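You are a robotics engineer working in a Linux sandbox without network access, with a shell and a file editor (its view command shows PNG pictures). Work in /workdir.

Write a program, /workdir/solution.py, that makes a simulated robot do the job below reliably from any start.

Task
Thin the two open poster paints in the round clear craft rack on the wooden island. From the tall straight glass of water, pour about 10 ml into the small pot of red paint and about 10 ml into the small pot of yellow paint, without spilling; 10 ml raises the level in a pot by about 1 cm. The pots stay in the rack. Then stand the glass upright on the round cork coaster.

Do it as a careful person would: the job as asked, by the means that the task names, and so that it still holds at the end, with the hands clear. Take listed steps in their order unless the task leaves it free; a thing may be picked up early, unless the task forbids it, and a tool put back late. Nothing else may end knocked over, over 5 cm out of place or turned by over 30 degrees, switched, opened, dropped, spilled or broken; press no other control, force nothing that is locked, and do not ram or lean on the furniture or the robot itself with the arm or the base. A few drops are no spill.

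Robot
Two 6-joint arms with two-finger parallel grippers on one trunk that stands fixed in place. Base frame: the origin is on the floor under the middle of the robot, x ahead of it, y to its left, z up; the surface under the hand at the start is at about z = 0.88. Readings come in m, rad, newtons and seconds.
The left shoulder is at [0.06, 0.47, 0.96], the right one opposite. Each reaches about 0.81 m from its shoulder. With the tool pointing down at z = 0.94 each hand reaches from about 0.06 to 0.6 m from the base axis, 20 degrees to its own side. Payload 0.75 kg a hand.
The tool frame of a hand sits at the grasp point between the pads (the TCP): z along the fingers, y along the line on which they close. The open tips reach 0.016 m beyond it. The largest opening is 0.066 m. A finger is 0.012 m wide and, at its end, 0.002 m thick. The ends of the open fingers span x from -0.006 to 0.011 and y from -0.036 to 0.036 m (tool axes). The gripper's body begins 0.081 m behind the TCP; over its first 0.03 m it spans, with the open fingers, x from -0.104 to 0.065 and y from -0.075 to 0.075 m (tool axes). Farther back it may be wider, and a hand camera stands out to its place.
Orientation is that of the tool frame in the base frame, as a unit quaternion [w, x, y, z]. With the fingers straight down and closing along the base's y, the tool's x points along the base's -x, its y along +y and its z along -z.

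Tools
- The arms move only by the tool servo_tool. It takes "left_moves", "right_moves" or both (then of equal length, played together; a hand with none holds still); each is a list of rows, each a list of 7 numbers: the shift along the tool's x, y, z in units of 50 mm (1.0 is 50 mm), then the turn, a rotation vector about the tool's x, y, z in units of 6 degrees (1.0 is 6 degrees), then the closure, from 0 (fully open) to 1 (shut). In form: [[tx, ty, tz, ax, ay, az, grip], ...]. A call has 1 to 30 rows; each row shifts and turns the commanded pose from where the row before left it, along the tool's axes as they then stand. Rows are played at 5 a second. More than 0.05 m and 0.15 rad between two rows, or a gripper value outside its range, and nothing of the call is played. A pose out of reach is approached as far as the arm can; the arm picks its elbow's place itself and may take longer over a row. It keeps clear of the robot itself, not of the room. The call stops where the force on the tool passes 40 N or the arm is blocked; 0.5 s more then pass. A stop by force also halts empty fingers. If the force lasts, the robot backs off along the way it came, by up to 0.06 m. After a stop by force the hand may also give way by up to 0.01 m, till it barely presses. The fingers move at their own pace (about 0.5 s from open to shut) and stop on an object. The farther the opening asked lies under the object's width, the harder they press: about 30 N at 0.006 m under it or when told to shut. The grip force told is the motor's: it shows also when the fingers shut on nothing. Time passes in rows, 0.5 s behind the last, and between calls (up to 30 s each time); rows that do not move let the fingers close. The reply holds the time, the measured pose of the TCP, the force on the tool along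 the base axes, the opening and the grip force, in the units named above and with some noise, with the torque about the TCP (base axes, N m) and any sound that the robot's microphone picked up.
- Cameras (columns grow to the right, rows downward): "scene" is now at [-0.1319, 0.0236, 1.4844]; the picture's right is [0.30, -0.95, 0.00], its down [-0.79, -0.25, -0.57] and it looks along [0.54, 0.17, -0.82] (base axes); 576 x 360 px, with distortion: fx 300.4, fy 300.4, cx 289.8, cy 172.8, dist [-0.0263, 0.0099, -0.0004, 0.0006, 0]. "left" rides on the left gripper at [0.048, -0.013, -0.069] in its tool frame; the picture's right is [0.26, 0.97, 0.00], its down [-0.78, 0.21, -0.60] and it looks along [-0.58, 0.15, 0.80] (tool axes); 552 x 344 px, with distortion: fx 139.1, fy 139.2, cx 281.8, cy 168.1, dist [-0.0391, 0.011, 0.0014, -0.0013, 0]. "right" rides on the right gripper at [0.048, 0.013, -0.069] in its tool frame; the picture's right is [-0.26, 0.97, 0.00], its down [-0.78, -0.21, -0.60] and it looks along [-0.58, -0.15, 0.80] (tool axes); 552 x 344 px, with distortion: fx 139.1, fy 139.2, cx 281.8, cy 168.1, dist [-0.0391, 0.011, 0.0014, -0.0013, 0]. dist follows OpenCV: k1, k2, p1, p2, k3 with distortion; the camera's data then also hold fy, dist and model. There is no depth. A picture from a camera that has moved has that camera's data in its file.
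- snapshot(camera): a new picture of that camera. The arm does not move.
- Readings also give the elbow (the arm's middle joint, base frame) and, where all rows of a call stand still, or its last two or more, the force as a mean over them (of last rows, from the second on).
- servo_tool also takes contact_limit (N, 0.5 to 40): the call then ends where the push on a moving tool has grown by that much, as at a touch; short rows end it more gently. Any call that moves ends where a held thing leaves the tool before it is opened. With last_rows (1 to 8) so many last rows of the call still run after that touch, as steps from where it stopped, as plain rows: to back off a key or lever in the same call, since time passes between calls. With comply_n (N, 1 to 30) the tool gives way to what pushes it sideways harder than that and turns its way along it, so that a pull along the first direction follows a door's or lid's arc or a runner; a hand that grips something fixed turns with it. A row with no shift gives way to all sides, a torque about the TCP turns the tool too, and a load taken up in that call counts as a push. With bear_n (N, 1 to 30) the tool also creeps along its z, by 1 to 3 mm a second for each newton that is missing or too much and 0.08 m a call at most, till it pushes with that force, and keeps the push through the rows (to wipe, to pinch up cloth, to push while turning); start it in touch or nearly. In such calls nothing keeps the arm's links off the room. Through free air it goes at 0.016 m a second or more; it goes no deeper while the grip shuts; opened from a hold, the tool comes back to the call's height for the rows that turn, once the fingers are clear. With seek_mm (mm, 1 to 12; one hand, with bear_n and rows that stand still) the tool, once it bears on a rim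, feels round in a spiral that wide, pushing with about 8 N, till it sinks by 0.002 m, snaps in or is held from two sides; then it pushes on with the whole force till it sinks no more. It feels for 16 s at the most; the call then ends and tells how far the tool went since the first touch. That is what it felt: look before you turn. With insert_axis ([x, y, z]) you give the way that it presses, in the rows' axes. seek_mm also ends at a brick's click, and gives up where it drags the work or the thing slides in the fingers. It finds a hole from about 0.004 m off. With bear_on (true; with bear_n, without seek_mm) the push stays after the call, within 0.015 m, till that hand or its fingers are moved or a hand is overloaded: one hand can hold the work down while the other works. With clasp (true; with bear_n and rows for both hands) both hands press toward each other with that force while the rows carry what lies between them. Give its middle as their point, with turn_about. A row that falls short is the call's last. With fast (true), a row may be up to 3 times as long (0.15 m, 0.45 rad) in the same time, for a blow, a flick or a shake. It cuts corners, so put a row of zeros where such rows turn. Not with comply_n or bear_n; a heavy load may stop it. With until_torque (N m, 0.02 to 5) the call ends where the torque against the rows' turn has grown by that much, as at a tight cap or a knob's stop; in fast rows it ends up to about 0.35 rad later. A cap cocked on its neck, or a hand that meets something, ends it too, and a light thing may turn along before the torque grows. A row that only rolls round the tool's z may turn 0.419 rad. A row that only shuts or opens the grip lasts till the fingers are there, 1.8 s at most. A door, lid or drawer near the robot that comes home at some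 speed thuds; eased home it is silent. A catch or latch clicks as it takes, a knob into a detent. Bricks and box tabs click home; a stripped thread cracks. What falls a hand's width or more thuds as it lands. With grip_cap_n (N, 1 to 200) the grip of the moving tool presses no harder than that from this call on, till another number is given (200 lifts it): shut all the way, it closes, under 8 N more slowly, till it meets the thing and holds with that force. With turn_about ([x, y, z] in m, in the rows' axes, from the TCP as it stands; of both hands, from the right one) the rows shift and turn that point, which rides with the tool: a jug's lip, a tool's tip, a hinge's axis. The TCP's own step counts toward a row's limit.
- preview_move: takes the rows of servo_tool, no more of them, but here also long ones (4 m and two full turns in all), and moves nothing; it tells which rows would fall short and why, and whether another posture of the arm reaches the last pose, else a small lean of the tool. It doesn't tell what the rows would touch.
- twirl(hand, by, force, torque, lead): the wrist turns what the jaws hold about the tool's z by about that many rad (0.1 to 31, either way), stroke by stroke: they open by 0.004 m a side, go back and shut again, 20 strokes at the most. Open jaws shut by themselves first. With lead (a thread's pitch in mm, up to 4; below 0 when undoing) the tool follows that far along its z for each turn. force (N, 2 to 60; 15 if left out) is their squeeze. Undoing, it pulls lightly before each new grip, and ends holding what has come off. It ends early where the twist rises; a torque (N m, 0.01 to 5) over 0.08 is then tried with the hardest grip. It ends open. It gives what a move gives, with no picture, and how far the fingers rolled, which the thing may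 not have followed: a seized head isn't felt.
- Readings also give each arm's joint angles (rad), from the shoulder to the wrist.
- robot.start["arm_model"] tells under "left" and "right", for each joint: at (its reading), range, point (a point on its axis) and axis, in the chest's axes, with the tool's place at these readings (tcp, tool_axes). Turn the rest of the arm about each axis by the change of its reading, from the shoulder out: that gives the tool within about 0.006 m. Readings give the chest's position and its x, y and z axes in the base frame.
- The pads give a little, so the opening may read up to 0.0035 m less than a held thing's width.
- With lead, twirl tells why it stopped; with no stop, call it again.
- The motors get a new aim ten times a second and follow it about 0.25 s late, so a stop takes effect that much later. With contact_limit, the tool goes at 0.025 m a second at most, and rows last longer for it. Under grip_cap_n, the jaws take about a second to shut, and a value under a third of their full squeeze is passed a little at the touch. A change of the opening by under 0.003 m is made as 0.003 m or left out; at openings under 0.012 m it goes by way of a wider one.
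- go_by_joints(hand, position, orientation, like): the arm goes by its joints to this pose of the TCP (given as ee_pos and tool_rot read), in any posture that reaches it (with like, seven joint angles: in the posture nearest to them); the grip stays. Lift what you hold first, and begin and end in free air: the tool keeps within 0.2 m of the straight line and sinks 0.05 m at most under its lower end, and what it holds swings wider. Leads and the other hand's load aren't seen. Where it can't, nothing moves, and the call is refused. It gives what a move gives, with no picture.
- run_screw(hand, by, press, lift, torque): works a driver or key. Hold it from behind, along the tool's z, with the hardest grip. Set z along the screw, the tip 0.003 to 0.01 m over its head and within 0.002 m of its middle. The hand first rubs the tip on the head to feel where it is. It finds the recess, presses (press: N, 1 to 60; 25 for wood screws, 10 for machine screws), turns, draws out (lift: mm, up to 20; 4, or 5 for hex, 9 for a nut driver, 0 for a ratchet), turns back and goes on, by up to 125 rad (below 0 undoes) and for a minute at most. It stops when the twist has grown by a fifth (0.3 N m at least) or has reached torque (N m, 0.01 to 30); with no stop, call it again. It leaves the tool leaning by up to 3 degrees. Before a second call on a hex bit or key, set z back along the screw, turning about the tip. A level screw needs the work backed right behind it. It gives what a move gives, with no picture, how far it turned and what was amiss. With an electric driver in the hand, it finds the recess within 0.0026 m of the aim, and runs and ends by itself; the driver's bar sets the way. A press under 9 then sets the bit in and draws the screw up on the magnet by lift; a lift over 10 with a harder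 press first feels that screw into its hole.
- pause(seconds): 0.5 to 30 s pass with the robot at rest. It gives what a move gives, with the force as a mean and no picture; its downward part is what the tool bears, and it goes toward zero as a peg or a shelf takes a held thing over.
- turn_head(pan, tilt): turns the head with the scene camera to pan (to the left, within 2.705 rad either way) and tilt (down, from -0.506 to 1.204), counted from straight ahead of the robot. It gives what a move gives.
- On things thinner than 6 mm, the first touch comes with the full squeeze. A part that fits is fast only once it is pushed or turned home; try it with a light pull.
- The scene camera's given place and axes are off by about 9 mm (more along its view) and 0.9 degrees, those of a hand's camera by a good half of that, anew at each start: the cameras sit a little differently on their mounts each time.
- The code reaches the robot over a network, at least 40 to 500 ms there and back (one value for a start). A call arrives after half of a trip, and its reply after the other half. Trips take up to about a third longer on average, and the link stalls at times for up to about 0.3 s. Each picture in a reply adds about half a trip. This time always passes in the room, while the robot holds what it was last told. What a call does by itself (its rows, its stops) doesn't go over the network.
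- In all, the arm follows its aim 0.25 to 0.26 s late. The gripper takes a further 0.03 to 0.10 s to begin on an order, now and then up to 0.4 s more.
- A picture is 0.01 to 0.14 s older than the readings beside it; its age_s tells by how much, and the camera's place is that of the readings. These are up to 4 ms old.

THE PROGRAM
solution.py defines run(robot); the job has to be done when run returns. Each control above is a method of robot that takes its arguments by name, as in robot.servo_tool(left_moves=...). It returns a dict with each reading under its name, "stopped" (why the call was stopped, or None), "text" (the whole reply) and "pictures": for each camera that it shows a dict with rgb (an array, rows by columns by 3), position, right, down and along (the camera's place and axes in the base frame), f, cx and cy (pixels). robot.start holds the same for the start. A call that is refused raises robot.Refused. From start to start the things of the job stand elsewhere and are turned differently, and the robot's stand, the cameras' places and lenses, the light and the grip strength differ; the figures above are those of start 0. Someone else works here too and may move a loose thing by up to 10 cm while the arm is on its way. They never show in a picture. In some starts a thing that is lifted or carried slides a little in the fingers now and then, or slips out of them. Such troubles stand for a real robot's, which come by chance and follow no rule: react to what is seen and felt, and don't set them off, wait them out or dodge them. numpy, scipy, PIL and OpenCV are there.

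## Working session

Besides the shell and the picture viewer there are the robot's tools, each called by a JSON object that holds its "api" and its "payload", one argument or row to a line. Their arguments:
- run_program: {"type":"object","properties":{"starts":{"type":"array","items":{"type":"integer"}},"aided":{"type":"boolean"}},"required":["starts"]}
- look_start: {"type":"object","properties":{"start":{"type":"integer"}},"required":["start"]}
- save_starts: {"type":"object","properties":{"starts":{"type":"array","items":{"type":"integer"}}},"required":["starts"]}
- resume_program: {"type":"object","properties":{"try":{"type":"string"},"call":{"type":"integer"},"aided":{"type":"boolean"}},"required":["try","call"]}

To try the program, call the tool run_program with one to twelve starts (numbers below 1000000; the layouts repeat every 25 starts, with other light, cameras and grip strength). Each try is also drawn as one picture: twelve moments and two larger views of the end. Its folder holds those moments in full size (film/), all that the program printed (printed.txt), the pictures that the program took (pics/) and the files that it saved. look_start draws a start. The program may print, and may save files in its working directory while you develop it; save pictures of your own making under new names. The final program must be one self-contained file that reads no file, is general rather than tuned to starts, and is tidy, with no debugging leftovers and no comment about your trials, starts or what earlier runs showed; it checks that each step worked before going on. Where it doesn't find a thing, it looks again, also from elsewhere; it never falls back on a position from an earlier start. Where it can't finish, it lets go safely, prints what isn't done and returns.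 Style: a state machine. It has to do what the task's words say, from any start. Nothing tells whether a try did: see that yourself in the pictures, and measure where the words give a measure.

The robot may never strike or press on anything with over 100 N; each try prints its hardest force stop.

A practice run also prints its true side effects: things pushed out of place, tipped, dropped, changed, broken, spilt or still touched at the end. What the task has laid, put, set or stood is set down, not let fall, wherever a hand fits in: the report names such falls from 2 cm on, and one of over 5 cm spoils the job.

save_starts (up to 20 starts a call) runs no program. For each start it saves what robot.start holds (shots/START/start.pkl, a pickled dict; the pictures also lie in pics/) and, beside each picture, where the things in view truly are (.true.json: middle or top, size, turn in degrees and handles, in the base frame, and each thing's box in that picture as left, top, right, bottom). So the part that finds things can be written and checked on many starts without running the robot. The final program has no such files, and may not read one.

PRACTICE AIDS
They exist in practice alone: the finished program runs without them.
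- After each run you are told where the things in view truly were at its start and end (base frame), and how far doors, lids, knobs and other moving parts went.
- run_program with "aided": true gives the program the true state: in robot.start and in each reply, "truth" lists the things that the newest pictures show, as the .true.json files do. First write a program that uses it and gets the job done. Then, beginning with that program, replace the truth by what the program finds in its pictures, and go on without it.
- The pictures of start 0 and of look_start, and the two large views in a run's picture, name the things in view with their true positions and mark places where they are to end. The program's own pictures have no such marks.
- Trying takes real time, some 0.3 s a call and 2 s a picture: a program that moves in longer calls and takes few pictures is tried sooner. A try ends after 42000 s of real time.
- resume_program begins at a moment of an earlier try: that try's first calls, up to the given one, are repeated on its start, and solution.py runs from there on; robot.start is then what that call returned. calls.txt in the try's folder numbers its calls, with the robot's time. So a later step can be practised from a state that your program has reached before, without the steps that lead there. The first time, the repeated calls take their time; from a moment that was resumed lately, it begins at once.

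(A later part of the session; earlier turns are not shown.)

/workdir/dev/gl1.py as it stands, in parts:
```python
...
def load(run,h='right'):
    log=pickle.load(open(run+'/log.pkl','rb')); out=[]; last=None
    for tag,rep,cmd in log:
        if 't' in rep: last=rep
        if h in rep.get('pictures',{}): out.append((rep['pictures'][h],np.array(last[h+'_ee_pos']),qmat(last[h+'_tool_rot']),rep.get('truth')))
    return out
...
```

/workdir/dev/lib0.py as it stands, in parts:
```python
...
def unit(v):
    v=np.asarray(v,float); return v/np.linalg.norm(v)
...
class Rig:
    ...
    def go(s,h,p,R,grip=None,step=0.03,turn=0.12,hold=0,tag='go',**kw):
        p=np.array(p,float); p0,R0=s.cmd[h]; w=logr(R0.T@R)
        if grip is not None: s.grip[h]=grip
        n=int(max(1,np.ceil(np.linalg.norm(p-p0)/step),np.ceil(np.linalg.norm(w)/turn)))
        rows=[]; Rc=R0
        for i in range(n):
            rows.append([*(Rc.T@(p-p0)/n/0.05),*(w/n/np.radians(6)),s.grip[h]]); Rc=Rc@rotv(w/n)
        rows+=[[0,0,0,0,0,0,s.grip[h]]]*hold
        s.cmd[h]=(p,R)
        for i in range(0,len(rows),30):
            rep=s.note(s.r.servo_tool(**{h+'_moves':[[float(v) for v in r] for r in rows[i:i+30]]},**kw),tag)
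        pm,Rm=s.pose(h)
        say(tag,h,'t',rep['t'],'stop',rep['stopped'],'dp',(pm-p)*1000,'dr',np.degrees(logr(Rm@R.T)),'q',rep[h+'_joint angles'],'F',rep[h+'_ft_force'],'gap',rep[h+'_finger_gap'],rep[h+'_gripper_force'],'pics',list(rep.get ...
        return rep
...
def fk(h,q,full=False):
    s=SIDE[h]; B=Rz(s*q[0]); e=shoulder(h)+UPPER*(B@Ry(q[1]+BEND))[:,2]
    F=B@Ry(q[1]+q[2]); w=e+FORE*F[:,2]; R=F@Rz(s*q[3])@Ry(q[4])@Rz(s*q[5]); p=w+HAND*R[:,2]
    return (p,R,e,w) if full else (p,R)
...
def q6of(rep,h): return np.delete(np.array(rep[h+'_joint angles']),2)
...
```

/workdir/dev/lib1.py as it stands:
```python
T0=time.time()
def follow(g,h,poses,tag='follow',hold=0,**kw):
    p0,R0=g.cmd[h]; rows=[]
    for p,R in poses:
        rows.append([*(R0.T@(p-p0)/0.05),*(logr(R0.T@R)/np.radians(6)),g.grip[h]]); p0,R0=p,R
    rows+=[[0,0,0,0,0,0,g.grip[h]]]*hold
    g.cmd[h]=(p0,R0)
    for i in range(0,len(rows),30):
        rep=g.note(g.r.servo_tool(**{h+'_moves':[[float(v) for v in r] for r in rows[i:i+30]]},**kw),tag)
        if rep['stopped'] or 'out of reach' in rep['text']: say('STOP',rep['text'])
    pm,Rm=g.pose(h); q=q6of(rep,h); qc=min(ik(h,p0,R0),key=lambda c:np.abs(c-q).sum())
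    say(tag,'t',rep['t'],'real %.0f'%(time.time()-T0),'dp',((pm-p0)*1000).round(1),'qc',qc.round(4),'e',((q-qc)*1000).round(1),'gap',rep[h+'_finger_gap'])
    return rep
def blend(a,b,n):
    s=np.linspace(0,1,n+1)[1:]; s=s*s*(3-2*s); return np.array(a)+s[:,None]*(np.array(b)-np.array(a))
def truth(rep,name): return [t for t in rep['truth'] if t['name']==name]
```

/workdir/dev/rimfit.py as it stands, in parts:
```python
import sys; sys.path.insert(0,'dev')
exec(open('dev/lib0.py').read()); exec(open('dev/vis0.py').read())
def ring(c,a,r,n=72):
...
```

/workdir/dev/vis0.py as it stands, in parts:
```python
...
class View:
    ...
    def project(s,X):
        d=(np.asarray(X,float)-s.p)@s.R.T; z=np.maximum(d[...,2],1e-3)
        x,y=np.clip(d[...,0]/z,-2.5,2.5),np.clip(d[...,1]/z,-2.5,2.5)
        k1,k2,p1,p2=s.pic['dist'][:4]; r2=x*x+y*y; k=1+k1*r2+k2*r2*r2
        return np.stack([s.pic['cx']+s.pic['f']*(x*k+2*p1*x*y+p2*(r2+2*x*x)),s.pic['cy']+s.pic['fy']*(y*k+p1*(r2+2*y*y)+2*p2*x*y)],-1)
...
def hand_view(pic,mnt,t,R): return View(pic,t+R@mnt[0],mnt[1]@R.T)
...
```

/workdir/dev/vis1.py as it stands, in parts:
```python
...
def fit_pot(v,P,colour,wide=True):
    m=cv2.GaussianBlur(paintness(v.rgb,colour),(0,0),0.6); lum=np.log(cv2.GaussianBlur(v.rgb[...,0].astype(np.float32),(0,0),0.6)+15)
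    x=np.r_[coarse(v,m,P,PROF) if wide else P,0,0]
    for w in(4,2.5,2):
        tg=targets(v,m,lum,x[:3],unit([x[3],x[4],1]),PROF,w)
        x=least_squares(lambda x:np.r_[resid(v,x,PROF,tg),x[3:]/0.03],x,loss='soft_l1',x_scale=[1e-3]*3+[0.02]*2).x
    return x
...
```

```bash
cd /workdir; cat dev/e10.py dev/e12.py; cat runs/014_start9/say.txt | head -80
```

```text
def truth(rep,name): 
    return [t for t in rep['truth'] if t['name']==name]
def glass_contour(v,S,r=0.031):
    B=S[:,None,:3]; a=units(np.c_[S[:,3:5],np.ones(len(S))])[:,None]
    d=B-v.p; d=d-(d*a).sum(-1,keepdims=True)*a; D=np.linalg.norm(d,axis=-1,keepdims=True); n=d/D; l=np.cross(a,n); s=np.minimum(r/D,0.99)
    X=[];T=[]; hs=np.linspace(0.012,0.14,14)[None,:,None]
    for sg in(1,-1):
        X.append(B+hs*a+r*(-s*n+sg*np.sqrt(1-s*s)*l)); T.append(a+0*hs)
    for h,rr,ang in((0.15,r-0.0005,np.linspace(-3.1,3.1,32)),(0.008,r-0.002,np.linspace(-1.3,1.3,8))):
        ang=ang[None,:,None]
        X.append(B+h*a+rr*(-np.cos(ang)*n+np.sin(ang)*l)); T.append(np.sin(ang)*n+np.cos(ang)*l)
    return np.concatenate(X,1),np.concatenate(T,1)
def run(robot):
    g=Rig(robot); h='right'
    G=np.array(truth(robot.start,'tall glass')[0]['centre']); G[2]=0.88
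    pots=np.array([t['centre'] for t in truth(robot.start,'poster paint pot')]); Y=pots[pots[:,1].argmin()]+[0,0,0.024]; Rd=pots[pots[:,1].argmax()]+[0,0,0.024]
    goj(g,'left',[0.3,0.47,1.2],tool_R(0,90))
    v=G-shoulder('right'); az=np.degrees(np.arctan2(v[1],v[0]))+25
    n=np.array([np.cos(np.radians(az)),np.sin(np.radians(az)),0]); R=tool_R(az,13,180)
    like=np.array([0.5,0,1.8,-1.6,-0.6,-2.0])
    goj(g,h,G-0.1*n+[0,0,0.24],tool_R(az,25,180),like); g.snap(h)
    goj(g,h,G-0.08*n+[0,0,0.15],R); pic=g.snap(h); mnt=mount(pic,h); say('mnt',repr(mnt))
    x=np.r_[G,0,0]; sig=[0.008,0.008,0.006,0.05,0.05]
    for back in(0.05,0.035,0.035,0.03,-0.010):
        t,Rm=g.pose(h); x,sc=fit_glass(hand_view(pic,mnt,t,Rm),x,sig); sig=[0.003,0.003,0.003,0.015,0.015]
        a=unit([x[3],x[4],1]); P=x[:3]+0.12*a; nn=unit(Rm[:,2]-(Rm[:,2]@a)*a)
        say('fit',x,sc,Rm.T@(P-t)*1e3)
        Rc=g.cmd[h][1]; roll=np.arcsin(a@Rm[:,1])
        g.go(h,g.cmd[h][0]+(P-back*nn-t),Rc@rotv([0,0,roll]),step=0.008); pic=g.snap(h)
    t,Rm=g.pose(h); x,sc=fit_glass(hand_view(pic,mnt,t,Rm),x,sig); say('fit',x,sc)
    g.go(h,*g.cmd[h],grip=1.0,hold=3); g.snap(h)
    t,Rm=g.pose(h); a=unit([x[3],x[4],1]); nn=unit(Rm[:,2]-(Rm[:,2]@a)*a)
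    Rg=Rm.T@np.column_stack([nn,np.cross(a,nn),a]); tg=Rm.T@(x[:3]-t); say('Rg',repr(Rg),repr(tg))
    g.go(h,g.cmd[h][0]+[0,0,0.1],g.cmd[h][1],step=0.02); g.snap(h)
    goj(g,h,*pour_pose(Y+[-0.11,-0.12,0.2],0,10,40,1,Rg,tg))
    for P,phi,tilt,dz,back in((Y,0,30,0.17,0.08),(Y,0,55,0.08,0.02),(Y,0,64,0.06,0.01),(Rd,-30,55,0.10,0.03),(Rd,-30,64,0.06,0.01)):
        u=np.array([np.cos(np.radians(phi)),np.sin(np.radians(phi)),0])
        goj(g,h,*pour_pose(P-back*u+[0,0,dz],phi,tilt,40,1,Rg,tg))
        for c in(h,'scene'): g.snap(c)
        say(truth(g.log[-1][1],'tall glass'))
    robot.pause(seconds=10); g.snap(h)
    g.save()
Rg0=Rot.from_matrix(np.array([[0.2555,0.0292,0.9664],[0.0075,-0.9996,0.0283],[0.9668,0.,-0.2556]])).as_matrix(); tg0=np.array([-0.1192,-0.0062,0.0265])
mnt=(np.array([0.0487,0.0155,-0.0692]),Rot.from_matrix([[-0.2549,0.967,-0.0034],[-0.7829,-0.2084,-0.5862],[-0.5676,-0.1467,0.8101]]).as_matrix())
a=unit([0.963,0.003,-0.27]); n=unit(np.array([0,0,1.])-a[2]*a); Rg=np.column_stack([n,np.cross(a,n),a]); tg=np.array([0.0278,0.0005,-0.0133])-0.15*a
def state(g,h,P):
    t,R=fk(h,q6of(g.last,h)); ax=R@a; c=t+R@(tg+0.15*a); m=unit(np.array([0,0,1.])-ax[2]*ax)
    return ((c-0.031*m-P)*1e3).round(1),round(np.degrees(np.arccos(ax[2])),2)
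def run(robot):
    g=Rig(robot); h='right'; g.grip[h]=1.0
    g.cmd[h]=pour_pose(np.array([0.341,-0.032,0.995]),10,64,25,1,Rg0,tg0)
    S=Servo(g,h); S.lo=np.array([-4,5,7,-14,0,-23])*1e-3; S.hi=np.array([5,40,20,-2,15,-10])*1e-3
    P=np.array([0.342,-0.029,0.944]); phi=10; u=np.array([np.cos(np.radians(phi)),np.sin(np.radians(phi)),0])
    for k,extra in enumerate((0.015,0.005,0,0,0)):
        v=hand_view(g.snap(h),mnt,*fk(h,q6of(g.last,h))); x=fit_pot(v,P,'yellow'); P=x[:3]; say('pot',x,state(g,h,P),truth(g.log[-1][1],'tall glass'))
        p,R=pour_pose(P-0.008*u+[0,0,0.013+extra],phi,77,28,1,Rg,tg)
        if k<4: S.reach(p,R@rotv([0,0,np.radians(-11)]))
    for i in range(45):
        tilt=state(g,h,P)[1]
        if tilt>80.3: break
        S.move(S.qc+[0,0,0,0,0,np.radians(1.0 if tilt<73 else 0.45)],1); g.snap(h); say(i,state(g,h,P),truth(g.log[-1][1],'tall glass'))
    S.move(S.qc+[0,0,0,0,0,np.radians(-12)],3); g.snap(h)
    robot.pause(seconds=2); g.snap(h); g.snap('scene')
    g.save()
pot [ 0.3451 -0.0301  0.9408  0.0316 -0.0529] (array([-0.9, -2.7, 45.9]), np.float64(61.69)) [{'name': 'tall glass', 'centre': [0.268, -0.049, 0.981], 'size': [0.064, 0.062, 0.15], 'yaw': -86.0, 'tilt': 62, 'foot_top_z': [0.912, 1.051]}]
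reach [ 2.6 -2.5  7.7] [ -14.7   69.5  -77.5  -48.9 -123.    80.9]
move t 59.3 real 54 dp [ -2.8  -2.6 -11.9] qc [ 0.7343  0.2875  1.7435 -1.9199 -1.044  -0.5641] e [  3.7   3.5  22.5  -7.1  16.  -21.9] gap 0.0589
reach [ 0.2 -1.2 -0.9] [ 1.3  1.5 -2.5  5.1 -1.  -1.1]
pot [ 0.3449 -0.0294  0.9411  0.0175 -0.016 ] (array([-4.7,  0.8, 32.9]), np.float64(67.54)) [{'name': 'tall glass', 'centre': [0.265, -0.051, 0.976], 'size': [0.064, 0.062, 0.15], 'yaw': -81.0, 'tilt': 68, 'foot_top_z': [0.912, 1.041]}]
reach [ 0.5 -1.8  8.8] [  3.   17.2   9.7  21.6   9.8 -31.4]
move t 60.5 real 61 dp [-0.3 -1.3 -8.2] qc [ 0.7435  0.3047  1.763  -1.8914 -1.0273 -0.6025] e [  1.5   9.3   3.  -17.6   4.3  -8.5] gap 0.0589
reach [-0.9  2.1  0.2] [-4.  -5.8  9.7  3.6  4.8 -6.4]
move t 61.4 real 82 dp [ -1.5   0.  -23.2] qc [ 0.7332  0.2737  1.7726 -1.8878 -1.0225 -0.6089] e [  3.8  42.3   4.4 -11.2   3.5 -14.1] gap 0.0589
reach [ 1.6 -0.5 -3.2] [ 4.  -7.8 -1.3 -6.4  0.8  5.6]
move t 62.4 real 104 dp [  1.9  -0.8 -25.9] qc [ 0.7434  0.266   1.7726 -1.9012 -1.0225 -0.5963] e [ -3.4  50.    7.4   2.2   3.5 -26.7] gap 0.0589
pot [ 0.3448 -0.029   0.9398  0.0159 -0.0373] (array([-5.6,  1.8, 20.9]), np.float64(68.09)) [{'name': 'tall glass', 'centre': [0.264, -0.049, 0.964], 'size': [0.064, 0.062, 0.15], 'yaw': -81.0, 'tilt': 69, 'foot_top_z': [0.9, 1.028]}]
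reach [-0.3 -0.7  2.1] [  1.7   3.2   2.6   4.3   7.1 -14.1]
move t 63.5 real 130 dp [-1.1 -2.6 -8.8] qc [ 0.7434  0.3099  1.7752 -1.8834 -1.0154 -0.623 ] e [  0.6   9.1   6.8 -13.6   3.4 -18. ] gap 0.0589
reach [-1.   0.4 -0. ] [-2.3  0.2  0.6  2.3  0.1  3.9]
pot [ 0.3445 -0.0285  0.9399  0.0075 -0.0393] (array([-5.9,  2.7, 19.2]), np.float64(67.3)) [{'name': 'tall glass', 'centre': [0.264, -0.049, 0.962], 'size': [0.064, 0.062, 0.15], 'yaw': -81.0, 'tilt': 68, 'foot_top_z': [0.897, 1.026]}]
reach [-0.7 -0.1 -0.1] [-0.9  0.5 -0.1  2.6  1.2  4.9]
pot [ 0.3446 -0.0286  0.94    0.0081 -0.0327] (array([-5.9,  2.8, 19.1]), np.float64(67.3)) [{'name': 'tall glass', 'centre': [0.264, -0.049, 0.962], 'size': [0.064, 0.062, 0.15], 'yaw': -81.0, 'tilt': 68, 'foot_top_z': [0.897, 1.026]}]
move t 64.7 real 156 dp [ -1.   -2.3 -10.1] qc [ 0.7434  0.3099  1.7752 -1.8834 -1.0154 -0.6055] e [  0.6  11.1   8.8 -13.6   3.4 -24.5] gap 0.0589
0 (array([-6.4,  2.2, 17. ]), np.float64(68.04)) [{'name': 'tall glass', 'centre': [0.264, -0.048, 0.961], 'size': [0.064, 0.062, 0.15], 'yaw': -81.0, 'tilt': 69, 'foot_top_z': [0.897, 1.025]}]
move t 65.5 real 174 dp [ -0.7  -2.1 -10.1] qc [ 0.7434  0.3099  1.7752 -1.8834 -1.0154 -0.5881] e [  0.6  13.1   8.8 -11.6   4.4 -24.9] gap 0.0589
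1 (array([-6.4,  2. , 15.6]), np.float64(69.0)) [{'name': 'tall glass', 'centre': [0.264, -0.048, 0.961], 'size': [0.064, 0.062, 0.15], 'yaw': -81.0, 'tilt': 70, 'foot_top_z': [0.899, 1.024]}]
move t 66.4 real 194 dp [ -0.8  -2.1 -10.3] qc [ 0.7434  0.3099  1.7752 -1.8834 -1.0154 -0.5706] e [  0.6  13.1   8.8 -10.6   4.4 -28.4] gap 0.0589
2 (array([-6.5,  1.8, 15.3]), np.float64(69.71)) [{'name': 'tall glass', 'centre': [0.264, -0.047, 0.962], 'size': [0.064, 0.062, 0.15], 'yaw': -81.0, 'tilt': 70, 'foot_top_z': [0.9, 1.024]}]
move t 67.2 real 212 dp [ -0.9  -2.1 -10.6] qc [ 0.7434  0.3099  1.7752 -1.8834 -1.0154 -0.5532] e [  0.6  13.1   8.8 -10.6   4.4 -24.8] gap 0.0589
3 (array([-6.8,  1.4, 14.6]), np.float64(70.74)) [{'name': 'tall glass', 'centre': [0.263, -0.047, 0.962], 'size': [0.064, 0.062, 0.15], 'yaw': -82.0, 'tilt': 71, 'foot_top_z': [0.901, 1.024]}]
move t 68.1 real 231 dp [ -1.   -2.1 -10.9] qc [ 0.7434  0.3099  1.7752 -1.8834 -1.0154 -0.5357] e [  0.6  13.1   8.8 -10.6   4.4 -23.3] gap 0.0589
4 (array([-7.,  1., 14.]), np.float64(71.68)) [{'name': 'tall glass', 'centre': [0.263, -0.047, 0.963], 'size': [0.064, 0.062, 0.15], 'yaw': -82.0, 'tilt': 72, 'foot_top_z': [0.903, 1.023]}]
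move t 68.9 real 250 dp [ -1.1  -2.1 -11. ] qc [ 0.7434  0.3099  1.7752 -1.8834 -1.0154 -0.5182] e [  0.6  13.1   8.8 -10.6   4.4 -24.8] gap 0.0589
5 (array([-7.2,  0.6, 13.5]), np.float64(72.46)) [{'name': 'tall glass', 'centre': [0.262, -0.047, 0.964], 'size': [0.064, 0.062, 0.15], 'yaw': -82.0, 'tilt': 73, 'foot_top_z': [0.904, 1.023]}]
move t 69.8 real 269 dp [ -1.1  -2.2 -11.1] qc [ 0.7434  0.3099  1.7752 -1.8834 -1.0154 -0.5008] e [  0.6  13.1   9.8 -10.6   4.4 -23.2] gap 0.0589
6 (array([-7.7,  0.1, 12.5]), np.float64(73.44)) [{'name': 'tall glass', 'centre': [0.262, -0.046, 0.964], 'size': [0.064, 0.062, 0.15], 'yaw': -82.0, 'tilt': 74, 'foot_top_z': [0.906, 1.023]}]
move t 70.6 real 291 dp [ -1.   -2.  -10.9] qc [ 0.7434  0.3099  1.7752 -1.8834 -1.0154 -0.4929] e [  0.6  13.1   9.8  -8.6   4.4 -24.1] gap 0.0589
7 (array([-7.8,  0. , 12.5]), np.float64(73.83)) [{'name': 'tall glass', 'centre': [0.262, -0.046, 0.965], 'size': [0.064, 0.062, 0.15], 'yaw': -82.0, 'tilt': 74, 'foot_top_z': [0.907, 1.023]}]
move t 71.4 real 314 dp [ -1.  -2. -11.] qc [ 0.7434  0.3099  1.7752 -1.8834 -1.0154 -0.4851] e [  0.6  13.1   9.8  -6.6   4.4 -20.9] gap 0.0589
8 (array([-7.9, -0. , 12.4]), np.float64(74.42)) [{'name': 'tall glass', 'centre': [0.262, -0.046, 0.965], 'size': [0.064, 0.062, 0.15], 'yaw': -83.0, 'tilt': 75, 'foot_top_z': [0.908, 1.023]}]
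move t 72.3 real 337 dp [ -1.1  -1.9 -11.1] qc [ 0.7434  0.3099  1.7752 -1.8834 -1.0154 -0.4772] e [  0.6  13.1   9.8  -6.6   4.4 -18.8] gap 0.0589
9 (array([-8.1, -0.2, 12.1]), np.float64(74.91)) [{'name': 'tall glass', 'centre': [0.262, -0.045, 0.965], 'size': [0.064, 0.062, 0.15], 'yaw': -83.0, 'tilt': 76, 'foot_top_z': [0.909, 1.022]}]
move t 73.1 real 359 dp [ -1.1  -1.9 -11.2] qc [ 0.7434  0.3099  1.7752 -1.8834 -1.0154 -0.4694] e [  0.6  15.1   9.8  -6.6   4.4 -24.6] gap 0.0589
10 (array([-8.1, -0.3, 11.1]), np.float64(75.11)) [{'name': 'tall glass', 'centre': [0.261, -0.045, 0.965], 'size': [0.064, 0.062, 0.15], 'yaw': -83.0, 'tilt': 76, 'foot_top_z': [0.909, 1.022]}]
move t 74.0 real 383 dp [ -1.2  -1.9 -11.4] qc [ 0.7434  0.3099  1.7752 -1.8834 -1.0154 -0.4615] e [  0.6  15.1   9.8  -6.6   4.4 -23.5] gap 0.0589
11 (array([-8.3, -0.4, 10.8]), np.float64(75.55)) [{'name': 'tall glass', 'centre': [0.261, -0.045, 0.966], 'size': [0.064, 0.062, 0.15], 'yaw': -83.0, 'tilt': 76, 'foot_top_z': [0.909, 1.022]}]
move t 74.8 real 406 dp [ -1.   -2.1 -11.4] qc [ 0.7434  0.3099  1.7752 -1.8834 -1.0154 -0.4537] e [  0.6  15.1   9.8  -6.6   4.4 -21.3] gap 0.0589
12 (array([-8.4, -0.6, 10.5]), np.float64(76.04)) [{'name': 'tall glass', 'centre': [0.261, -0.045, 0.966], 'size': [0.064, 0.062, 0.15], 'yaw': -83.0, 'tilt': 77, 'foot_top_z': [0.91, 1.022]}]
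move t 75.6 real 429 dp [ -1.1  -2.2 -11.6] qc [ 0.7434  0.3099  1.7752 -1.8834 -1.0154 -0.4458] e [  0.6  15.1   9.8  -6.6   4.4 -29.2] gap 0.0589
13 (array([-8.4, -0.6, 10.5]), np.float64(76.04)) [{'name': 'tall glass', 'centre': [0.261, -0.045, 0.966], 'size': [0.064, 0.062, 0.15], 'yaw': -83.0, 'tilt': 77, 'foot_top_z': [0.91, 1.021]}]
move t 76.5 real 453 dp [ -1.1  -2.2 -11.7] qc [ 0.7434  0.3099  1.7752 -1.8834 -1.0154 -0.438 ] e [  0.6  15.1   9.8  -6.6   4.4 -26. ] gap 0.0589
14 (array([-8.6, -0.9, 10.2]), np.float64(76.57)) [{'name': 'tall glass', 'centre': [0.261, -0.045, 0.966], 'size': [0.064, 0.062, 0.15], 'yaw': -83.0, 'tilt': 77, 'foot_top_z': [0.911, 1.021]}]
move t 77.3 real 477 dp [ -1.   -2.2 -11.8] qc [ 0.7434  0.3099  1.7752 -1.8834 -1.0154 -0.4301] e [  0.6  15.1   9.8  -6.6   4.4 -21.9] gap 0.0589
15 (array([-8.8, -1.1,  9.8]), np.float64(77.16)) [{'name': 'tall glass', 'centre': [0.261, -0.045, 0.966], 'size': [0.064, 0.062, 0.15], 'yaw': -83.0, 'tilt': 78, 'foot_top_z': [0.912, 1.021]}]
move t 78.2 real 518 dp [ -1.   -2.2 -11.9] qc [ 0.7434  0.3099  1.7752 -1.8834 -1.0154 -0.4223] e [  0.6  15.1   9.8  -6.6   4.4 -17.7] gap 0.0589
16 (array([-9. , -1.3,  9.4]), np.float64(77.74)) [{'name': 'tall glass', 'centre': [0.261, -0.044, 0.967], 'size': [0.064, 0.062, 0.15], 'yaw': -84.0, 'tilt': 78, 'foot_top_z': [0.913, 1.021]}]
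move t 79.0 real 561 dp [ -1.2  -2.  -12. ] qc [ 0.7434  0.3099  1.7752 -1.8834 -1.0154 -0.4144] e [  0.6  15.1   9.8  -6.6   4.4 -25.6] gap 0.0589
17 (array([-9. , -1.3,  9.4]), np.float64(77.74)) [{'name': 'tall glass', 'centre': [0.261, -0.044, 0.967], 'size': [0.064, 0.062, 0.15], 'yaw': -84.0, 'tilt': 78, 'foot_top_z': [0.913, 1.021]}]
move t 79.8 real 609 dp [ -1.3  -2.2 -12.4] qc [ 0.7434  0.3099  1.7752 -1.8834 -1.0154 -0.4065] e [  0.6  15.1   9.8 -10.6   4.4 -15.5] gap 0.0589
18 (array([-9.4, -2. ,  8.4]), np.float64(78.51)) [{'name': 'tall glass', 'centre': [0.26, -0.044, 0.967], 'size': [0.064, 0.062, 0.15], 'yaw': -84.0, 'tilt': 79, 'foot_top_z': [0.914, 1.02]}]
move t 80.7 real 658 dp [ -2.   -2.  -13.1] qc [ 0.7434  0.3099  1.7752 -1.8834 -1.0154 -0.3987] e [  1.6  15.1  11.8 -10.6   6.4 -23.3] gap 0.0589
19 (array([-9.9, -2. ,  7.7]), np.float64(78.54)) [{'name': 'tall glass', 'centre': [0.26, -0.044, 0.966], 'size': [0.064, 0.062, 0.15], 'yaw': -84.0, 'tilt': 79, 'foot_top_z': [0.913, 1.019]}]
move t 81.5 real 707 dp [ -2.   -1.9 -13.1] qc [ 0.7434  0.3099  1.7752 -1.8834 -1.0154 -0.3908] e [  1.6  15.1  13.8  -6.6   6.4 -28.2] gap 0.0589
20 (array([-10.3,  -2.1,   7.4]), np.float64(78.89)) [{'name': 'tall glass', 'centre': [0.26, -0.044, 0.967], 'size': [0.064, 0.062, 0.15], 'yaw': -84.0, 'tilt': 79, 'foot_top_z': [0.914, 1.019]}]
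move t 82.4 real 756 dp [ -2.1  -2.  -13.4] qc [ 0.7434  0.3099  1.7752 -1.8834 -1.0154 -0.383 ] e [  1.6  16.1  13.8  -8.6   6.4 -18. ] gap 0.0589
21 (array([-10.7,  -2.6,   6.1]), np.float64(79.76)) [{'name': 'tall glass', 'centre': [0.259, -0.044, 0.967], 'size': [0.064, 0.062, 0.15], 'yaw': -84.0, 'tilt': 80, 'foot_top_z': [0.915, 1.019]}]
move t 83.2 real 806 dp [ -1.7  -1.8 -13.6] qc [ 0.7434  0.3099  1.7752 -1.8834 -1.0154 -0.3751] e [  1.6  16.1  11.8  -8.6  10.4 -24.9] gap 0.0589
22 (array([-9.5, -2.2,  6.6]), np.float64(79.59)) [{'name': 'tall glass', 'centre': [0.26, -0.043, 0.967], 'size': [0.064, 0.062, 0.15], 'yaw': -84.0, 'tilt': 80, 'foot_top_z': [0.915, 1.019]}]
move t 84.1 real 858 dp [ -1.6  -1.6 -13.4] qc [ 0.7434  0.3099  1.7752 -1.8834 -1.0154 -0.3673] e [  1.6  16.1  13.8  -6.6  10.4 -28.7] gap 0.0589
23 (array([-9.9, -2.5,  6. ]), np.float64(79.93)) [{'name': 'tall glass', 'centre': [0.26, -0.043, 0.967], 'size': [0.064, 0.062, 0.15], 'yaw': -84.0, 'tilt': 80, 'foot_top_z': [0.916, 1.019]}]
move t 84.9 real 914 dp [ -1.6  -1.6 -13.5] qc [ 0.7434  0.3099  1.7752 -1.8834 -1.0154 -0.3594] e [  1.6  16.1  13.8  -6.6  10.4 -19.6] gap 0.0589
24 (array([-10.3,  -2.9,   5.6]), np.float64(80.75)) [{'name': 'tall glass', 'centre': [0.26, -0.043, 0.968], 'size': [0.064, 0.062, 0.15], 'yaw': -84.0, 'tilt': 81, 'foot_top_z': [0.917, 1.019]}]
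move t 86.2 real 1007 dp [ -2.   -1.8 -13.6] qc [ 0.7434  0.3099  1.7752 -1.8834 -1.0154 -0.5689] e [  3.6  16.1  11.8  -8.6   8.4 -10.1] gap 0.0589
```

```bash
cd /workdir; ls runs/014_start9 runs/014_start9/pics | head -100; cat runs/014_start9/calls.txt | tail -30; cat dev/crop.py dev/sheet.py; cat runs/014_start9/printed.txt | tail -20
```

```text
runs/014_start9:
calls.txt
film
film.png
log.pkl
pics
printed.txt
say.txt
solution.py

runs/014_start9/pics:
060_right.json
060_right.png
061_right.json
061_right.png
063_right.json
063_right.png
068_right.json
068_right.png
070_right.json
070_right.png
071_right.json
071_right.png
073_right.json
073_right.png
076_right.json
076_right.png
078_right.json
078_right.png
080_right.json
080_right.png
082_right.json
082_right.png
084_right.json
084_right.png
086_right.json
086_right.png
089_right.json
089_right.png
091_right.json
091_right.png
093_right.json
093_right.png
095_right.json
095_right.png
097_right.json
097_right.png
099_right.json
099_right.png
102_right.json
102_right.png
104_right.json
104_right.png
106_right.json
106_right.png
108_right.json
108_right.png
110_right.json
110_right.png
112_right.json
112_right.png
115_right.json
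115_right.png
117_right.json
117_right.png
119_right.json
119_right.png
121_right.json
121_right.png
123_right.json
123_right.png
125_right.json
125_right.png
128_right.json
128_right.png
130_right.json
130_right.png
131_scene.json
131_scene.png
84 74.8 s snapshot
85 75.6 s servo_tool
86 75.7 s snapshot
87 76.5 s servo_tool
88 76.5 s snapshot
89 77.3 s servo_tool
90 77.4 s snapshot
91 78.2 s servo_tool
92 78.2 s snapshot
93 79.0 s servo_tool
94 79.1 s snapshot
95 79.8 s servo_tool
96 79.9 s snapshot
97 80.7 s servo_tool
98 80.8 s snapshot
99 81.5 s servo_tool
100 81.6 s snapshot
101 82.4 s servo_tool
102 82.4 s snapshot
103 83.2 s servo_tool
104 83.3 s snapshot
105 84.1 s servo_tool
106 84.1 s snapshot
107 84.9 s servo_tool
108 85.0 s snapshot
109 86.2 s servo_tool
110 86.2 s snapshot
111 88.8 s pause
112 88.8 s snapshot
113 88.9 s snapshot
import sys,cv2,numpy as np
# crop.py cols scale x0 y0 x1 y1 files...
cols,sc=int(sys.argv[1]),float(sys.argv[2]); x0,y0,x1,y1=map(int,sys.argv[3:7]); ims=[]
for f in sys.argv[7:]:
    c=cv2.resize(cv2.imread(f)[y0:y1,x0:x1],None,fx=sc,fy=sc,interpolation=cv2.INTER_CUBIC)
    cv2.putText(c,f.split('/')[-1][:3],(3,14),0,0.5,(255,0,255),2); ims.append(c)
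while len(ims)%cols: ims.append(np.zeros_like(ims[0]))
cv2.imwrite('dev/s.png',np.vstack([np.hstack(ims[i:i+cols]) for i in range(0,len(ims),cols)]))
import sys,glob,cv2,numpy as np
# sheet.py out cols scale files...
out,cols,sc=sys.argv[1],int(sys.argv[2]),float(sys.argv[3]); ims=[]
for f in sys.argv[4:]:
    im=cv2.imread(f); c=np.zeros((360,576,3),np.uint8); h,w=im.shape[:2]
    if h>360 or w>576: im=cv2.resize(im,(576,360)); h,w=360,576
    c[:h,:w]=im; c=cv2.resize(c,None,fx=sc,fy=sc,interpolation=cv2.INTER_CUBIC)
    cv2.putText(c,f.split('/')[-1][:-4],(5,18),0,0.55,(0,0,255),2); ims.append(c)
while len(ims)%cols: ims.append(np.zeros_like(ims[0]))
cv2.imwrite(out,np.vstack([np.hstack(ims[i:i+cols]) for i in range(0,len(ims),cols)]))
```

```bash
cd /workdir; cat > dev/an14.py <<'E'
exec(open('dev/lib0.py').read());exec(open('dev/vis0.py').read());exec(open('dev/lib1.py').read());exec(open('dev/vis1.py').read())
exec(open('dev/e12.py').read())
log=pickle.load(open('runs/014_start9/log.pkl','rb'))
h='right'; last=None; fr=[]
for tag,rep,cmd in log:
    if tag=='snap':
        if 'right' in rep['pictures'] and last is not None: fr.append((rep['pictures']['right'],q6of(last,h),rep['taken'] if 'taken' in rep else 0))
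    else: last=rep
pickle.dump(fr,open('dev/fr14.pkl','wb'))
P=np.array([0.3446,-0.0286,0.94]); ims=[]
for i,(pic,q,t) in enumerate(fr):
    v=hand_view(pic,mnt,*fk(h,q)); x=fit_pot(v,P,'yellow',wide=False) if i>1 else np.r_[P,0,0]
    R=fk(h,q)[1]; tilt=np.degrees(np.arccos((R@a)[2]))
    print(i,round(tilt,1),x,(v.p-x[:3])*1e3,t)
    d=x[:3]-v.p; d[2]=0; e1=unit(d); e2=np.array([e1[1],-e1[0],0])
    s=np.linspace(-0.026,0.026,260); X=x[:3]+s[None,:,None]*e2-s[:,None,None]*e1
    uv=v.project(X).astype(np.float32); im=cv2.remap(pic['rgb'],uv[...,0],uv[...,1],cv2.INTER_CUBIC)[...,::-1].copy()
    cv2.putText(im,'%d %.1f'%(i,tilt),(3,14),0,0.5,(255,0,255),2); ims.append(im)
ims=ims[2:]
while len(ims)%6: ims.append(ims[0]*0)
cv2.imwrite('dev/s.png',np.vstack([np.hstack(ims[i:i+6]) for i in range(0,len(ims),6)]))
E
python dev/an14.py
```

```text
0 67.5 [ 0.3446 -0.0286  0.94    0.      0.    ] [ 25.4607 -43.4136  83.9245] 
1 68.1 [ 0.3446 -0.0286  0.94    0.      0.    ] [ 25.0384 -41.9618  70.2237] 
2 67.3 [ 0.3445 -0.0285  0.9399  0.0075 -0.0392] [ 24.139  -40.5907  69.0016] 
3 67.3 [ 0.3446 -0.0286  0.94    0.0081 -0.0326] [ 24.1051 -40.5407  68.885 ] 
4 68.0 [ 0.3443 -0.029   0.9397  0.0064 -0.0383] [ 24.2608 -40.6394  67.0273] 
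5 69.0 [ 0.3442 -0.029   0.9389  0.011  -0.0425] [ 24.6696 -40.8573  66.1892] 
6 69.7 [ 0.3444 -0.0289  0.9393  0.0097 -0.0419] [ 24.6695 -41.307   65.23  ] 
7 70.7 [ 0.3447 -0.0289  0.9396  0.0286 -0.0475] [ 24.503  -41.8393  64.0201] 
8 71.7 [ 0.3448 -0.029   0.9397  0.0351 -0.0485] [ 24.527  -42.255   63.0649] 
9 72.5 [ 0.3447 -0.029   0.94    0.0192 -0.0365] [ 24.668  -42.6279  62.0814] 
10 73.4 [ 0.3447 -0.0292  0.9398  0.0281 -0.0534] [ 24.5899 -43.0713  61.0707] 
11 73.8 [ 0.3445 -0.0292  0.9398  0.0225 -0.0387] [ 24.7932 -43.188   60.9023] 
12 74.4 [ 0.3447 -0.029   0.9401  0.0304 -0.0494] [ 24.7295 -43.5454  60.2637] 
13 74.9 [ 0.3447 -0.029   0.9403  0.0264 -0.0513] [ 24.7059 -43.8115  59.7059] 
14 75.1 [ 0.3446 -0.0291  0.9393  0.0217 -0.0441] [ 24.8768 -43.7772  59.5741] 
15 75.5 [ 0.3447 -0.029   0.9394  0.0272 -0.0523] [ 24.7729 -44.036   59.0821] 
16 76.0 [ 0.3449 -0.0292  0.9397  0.0379 -0.0607] [ 24.6156 -44.1761  58.3847] 
17 76.0 [ 0.3449 -0.0291  0.9398  0.0354 -0.0653] [ 24.5537 -44.2291  58.2223] 
18 76.6 [ 0.3449 -0.0291  0.9399  0.0302 -0.066 ] [ 24.6127 -44.5269  57.7176] 
19 77.2 [ 0.3449 -0.0293  0.94    0.0356 -0.0788] [ 24.5777 -44.6922  57.0415] 
20 77.7 [ 0.3451 -0.0295  0.9401  0.0532 -0.0858] [ 24.3636 -44.7486  56.3907] 
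21 77.7 [ 0.345  -0.0293  0.9404  0.0356 -0.0763] [ 24.4885 -45.0361  56.176 ] 
22 78.5 [ 0.345  -0.0293  0.94    0.0405 -0.076 ] [ 24.4214 -45.6183  55.4738] 
23 78.5 [ 0.3452 -0.0297  0.94    0.0422 -0.0698] [ 23.7309 -45.2782  54.7714] 
24 78.9 [ 0.345  -0.03    0.9396  0.0565 -0.0786] [ 23.639  -45.2637  54.6271] 
25 79.8 [ 0.3449 -0.0298  0.9394  0.0467 -0.0572] [ 23.7413 -45.9617  53.4168] 
26 79.6 [ 0.3457 -0.0297  0.9402  0.0401 -0.0743] [ 23.7449 -45.8938  53.2641] 
27 79.9 [ 0.3456 -0.0307  0.9393  0.0562 -0.1149] [ 23.6098 -45.1992  53.38  ] 
28 80.8 [ 0.3457 -0.0306  0.939   0.0469 -0.144 ] [ 23.442  -45.7655  52.9982] 
29 70.9 [ 0.3446 -0.0285  0.9395  0.0463 -0.0785] [ 23.5522 -41.5973  61.7483] 
30 70.9 [ 0.3447 -0.0293  0.9402  0.0422 -0.0663] [ 23.4862 -40.818   61.0253] 
```

View /workdir/dev/s.png

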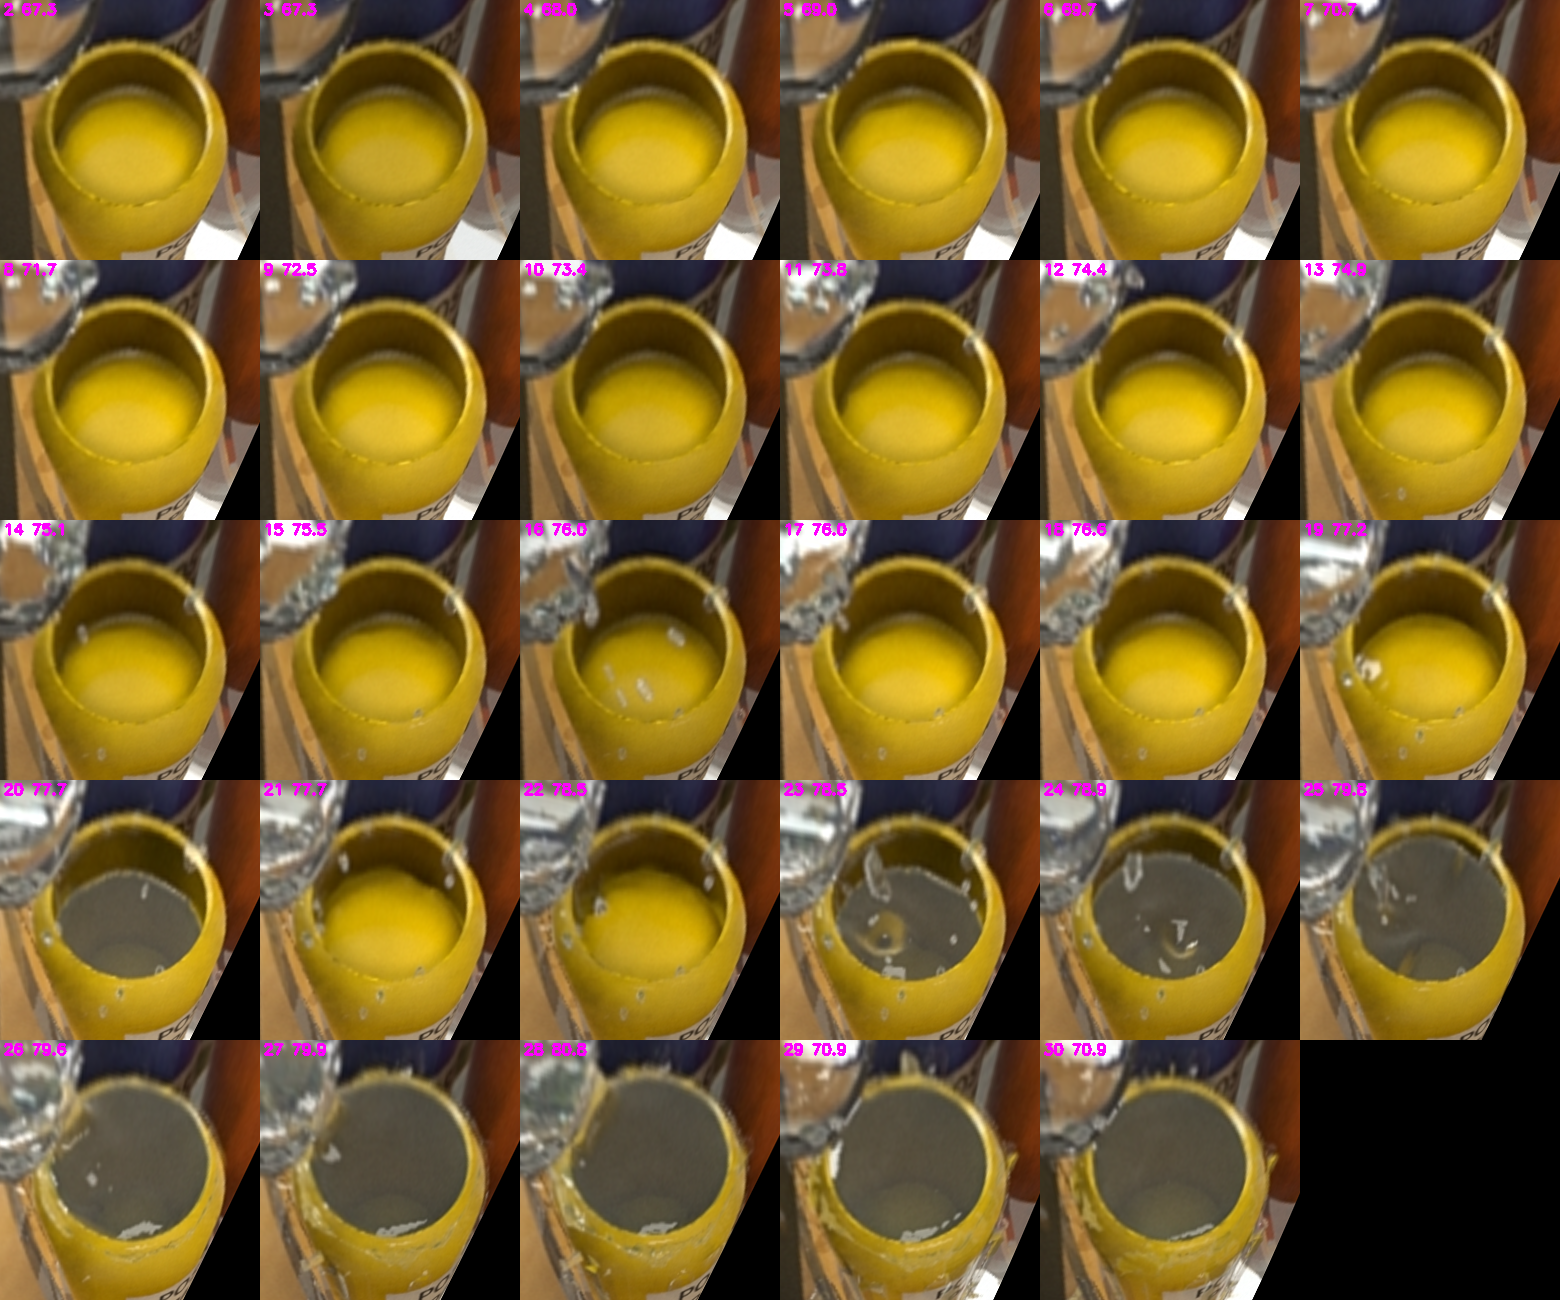

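```bash
cd /workdir; cat > dev/an14b.py <<'E'
exec(open('dev/lib0.py').read());exec(open('dev/vis0.py').read());exec(open('dev/lib1.py').read());exec(open('dev/vis1.py').read())
exec(open('dev/e12.py').read())
fr=pickle.load(open('dev/fr14.pkl','rb')); h='right'
P=np.array([0.3446,-0.0286,0.94]); ims=[]
for i,(pic,q,t) in enumerate(fr):
    if i<2 or i>26: continue
    v=hand_view(pic,mnt,*fk(h,q)); x=fit_pot(v,P,'yellow',wide=False)
    ax=unit([0.015,-0.035,1]); d=x[:3]-v.p; e1=unit(d-(d@ax)*ax); e2=np.cross(e1,ax)
    th=np.linspace(-1.3,1.3,240); dd=np.linspace(-0.004,0.030,272)
    X=x[:3]+0.018*(np.cos(th)[None,:,None]*e1+np.sin(th)[None,:,None]*e2)-dd[:,None,None]*ax
    uv=v.project(X).astype(np.float32); im=cv2.remap(pic['rgb'],uv[...,0],uv[...,1],cv2.INTER_CUBIC)[...,::-1].copy()
    for k in range(0,31,5): cv2.line(im,(0,int((k+4)*8)),(12,int((k+4)*8)),(255,255,255),1); cv2.line(im,(114,int((k+4)*8)),(120,int((k+4)*8)),(255,0,0),1)
    cv2.putText(im,'%d'%(i),(3,14),0,0.5,(255,0,255),2); ims.append(im)
ims=ims[::2][:6]+ims[13:]
while len(ims)%6: ims.append(ims[0]*0)
cv2.imwrite('dev/s.png',np.vstack([np.hstack(ims[i:i+6]) for i in range(0,len(ims),6)]))
E
python dev/an14b.py
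```

```text
(no output)
```

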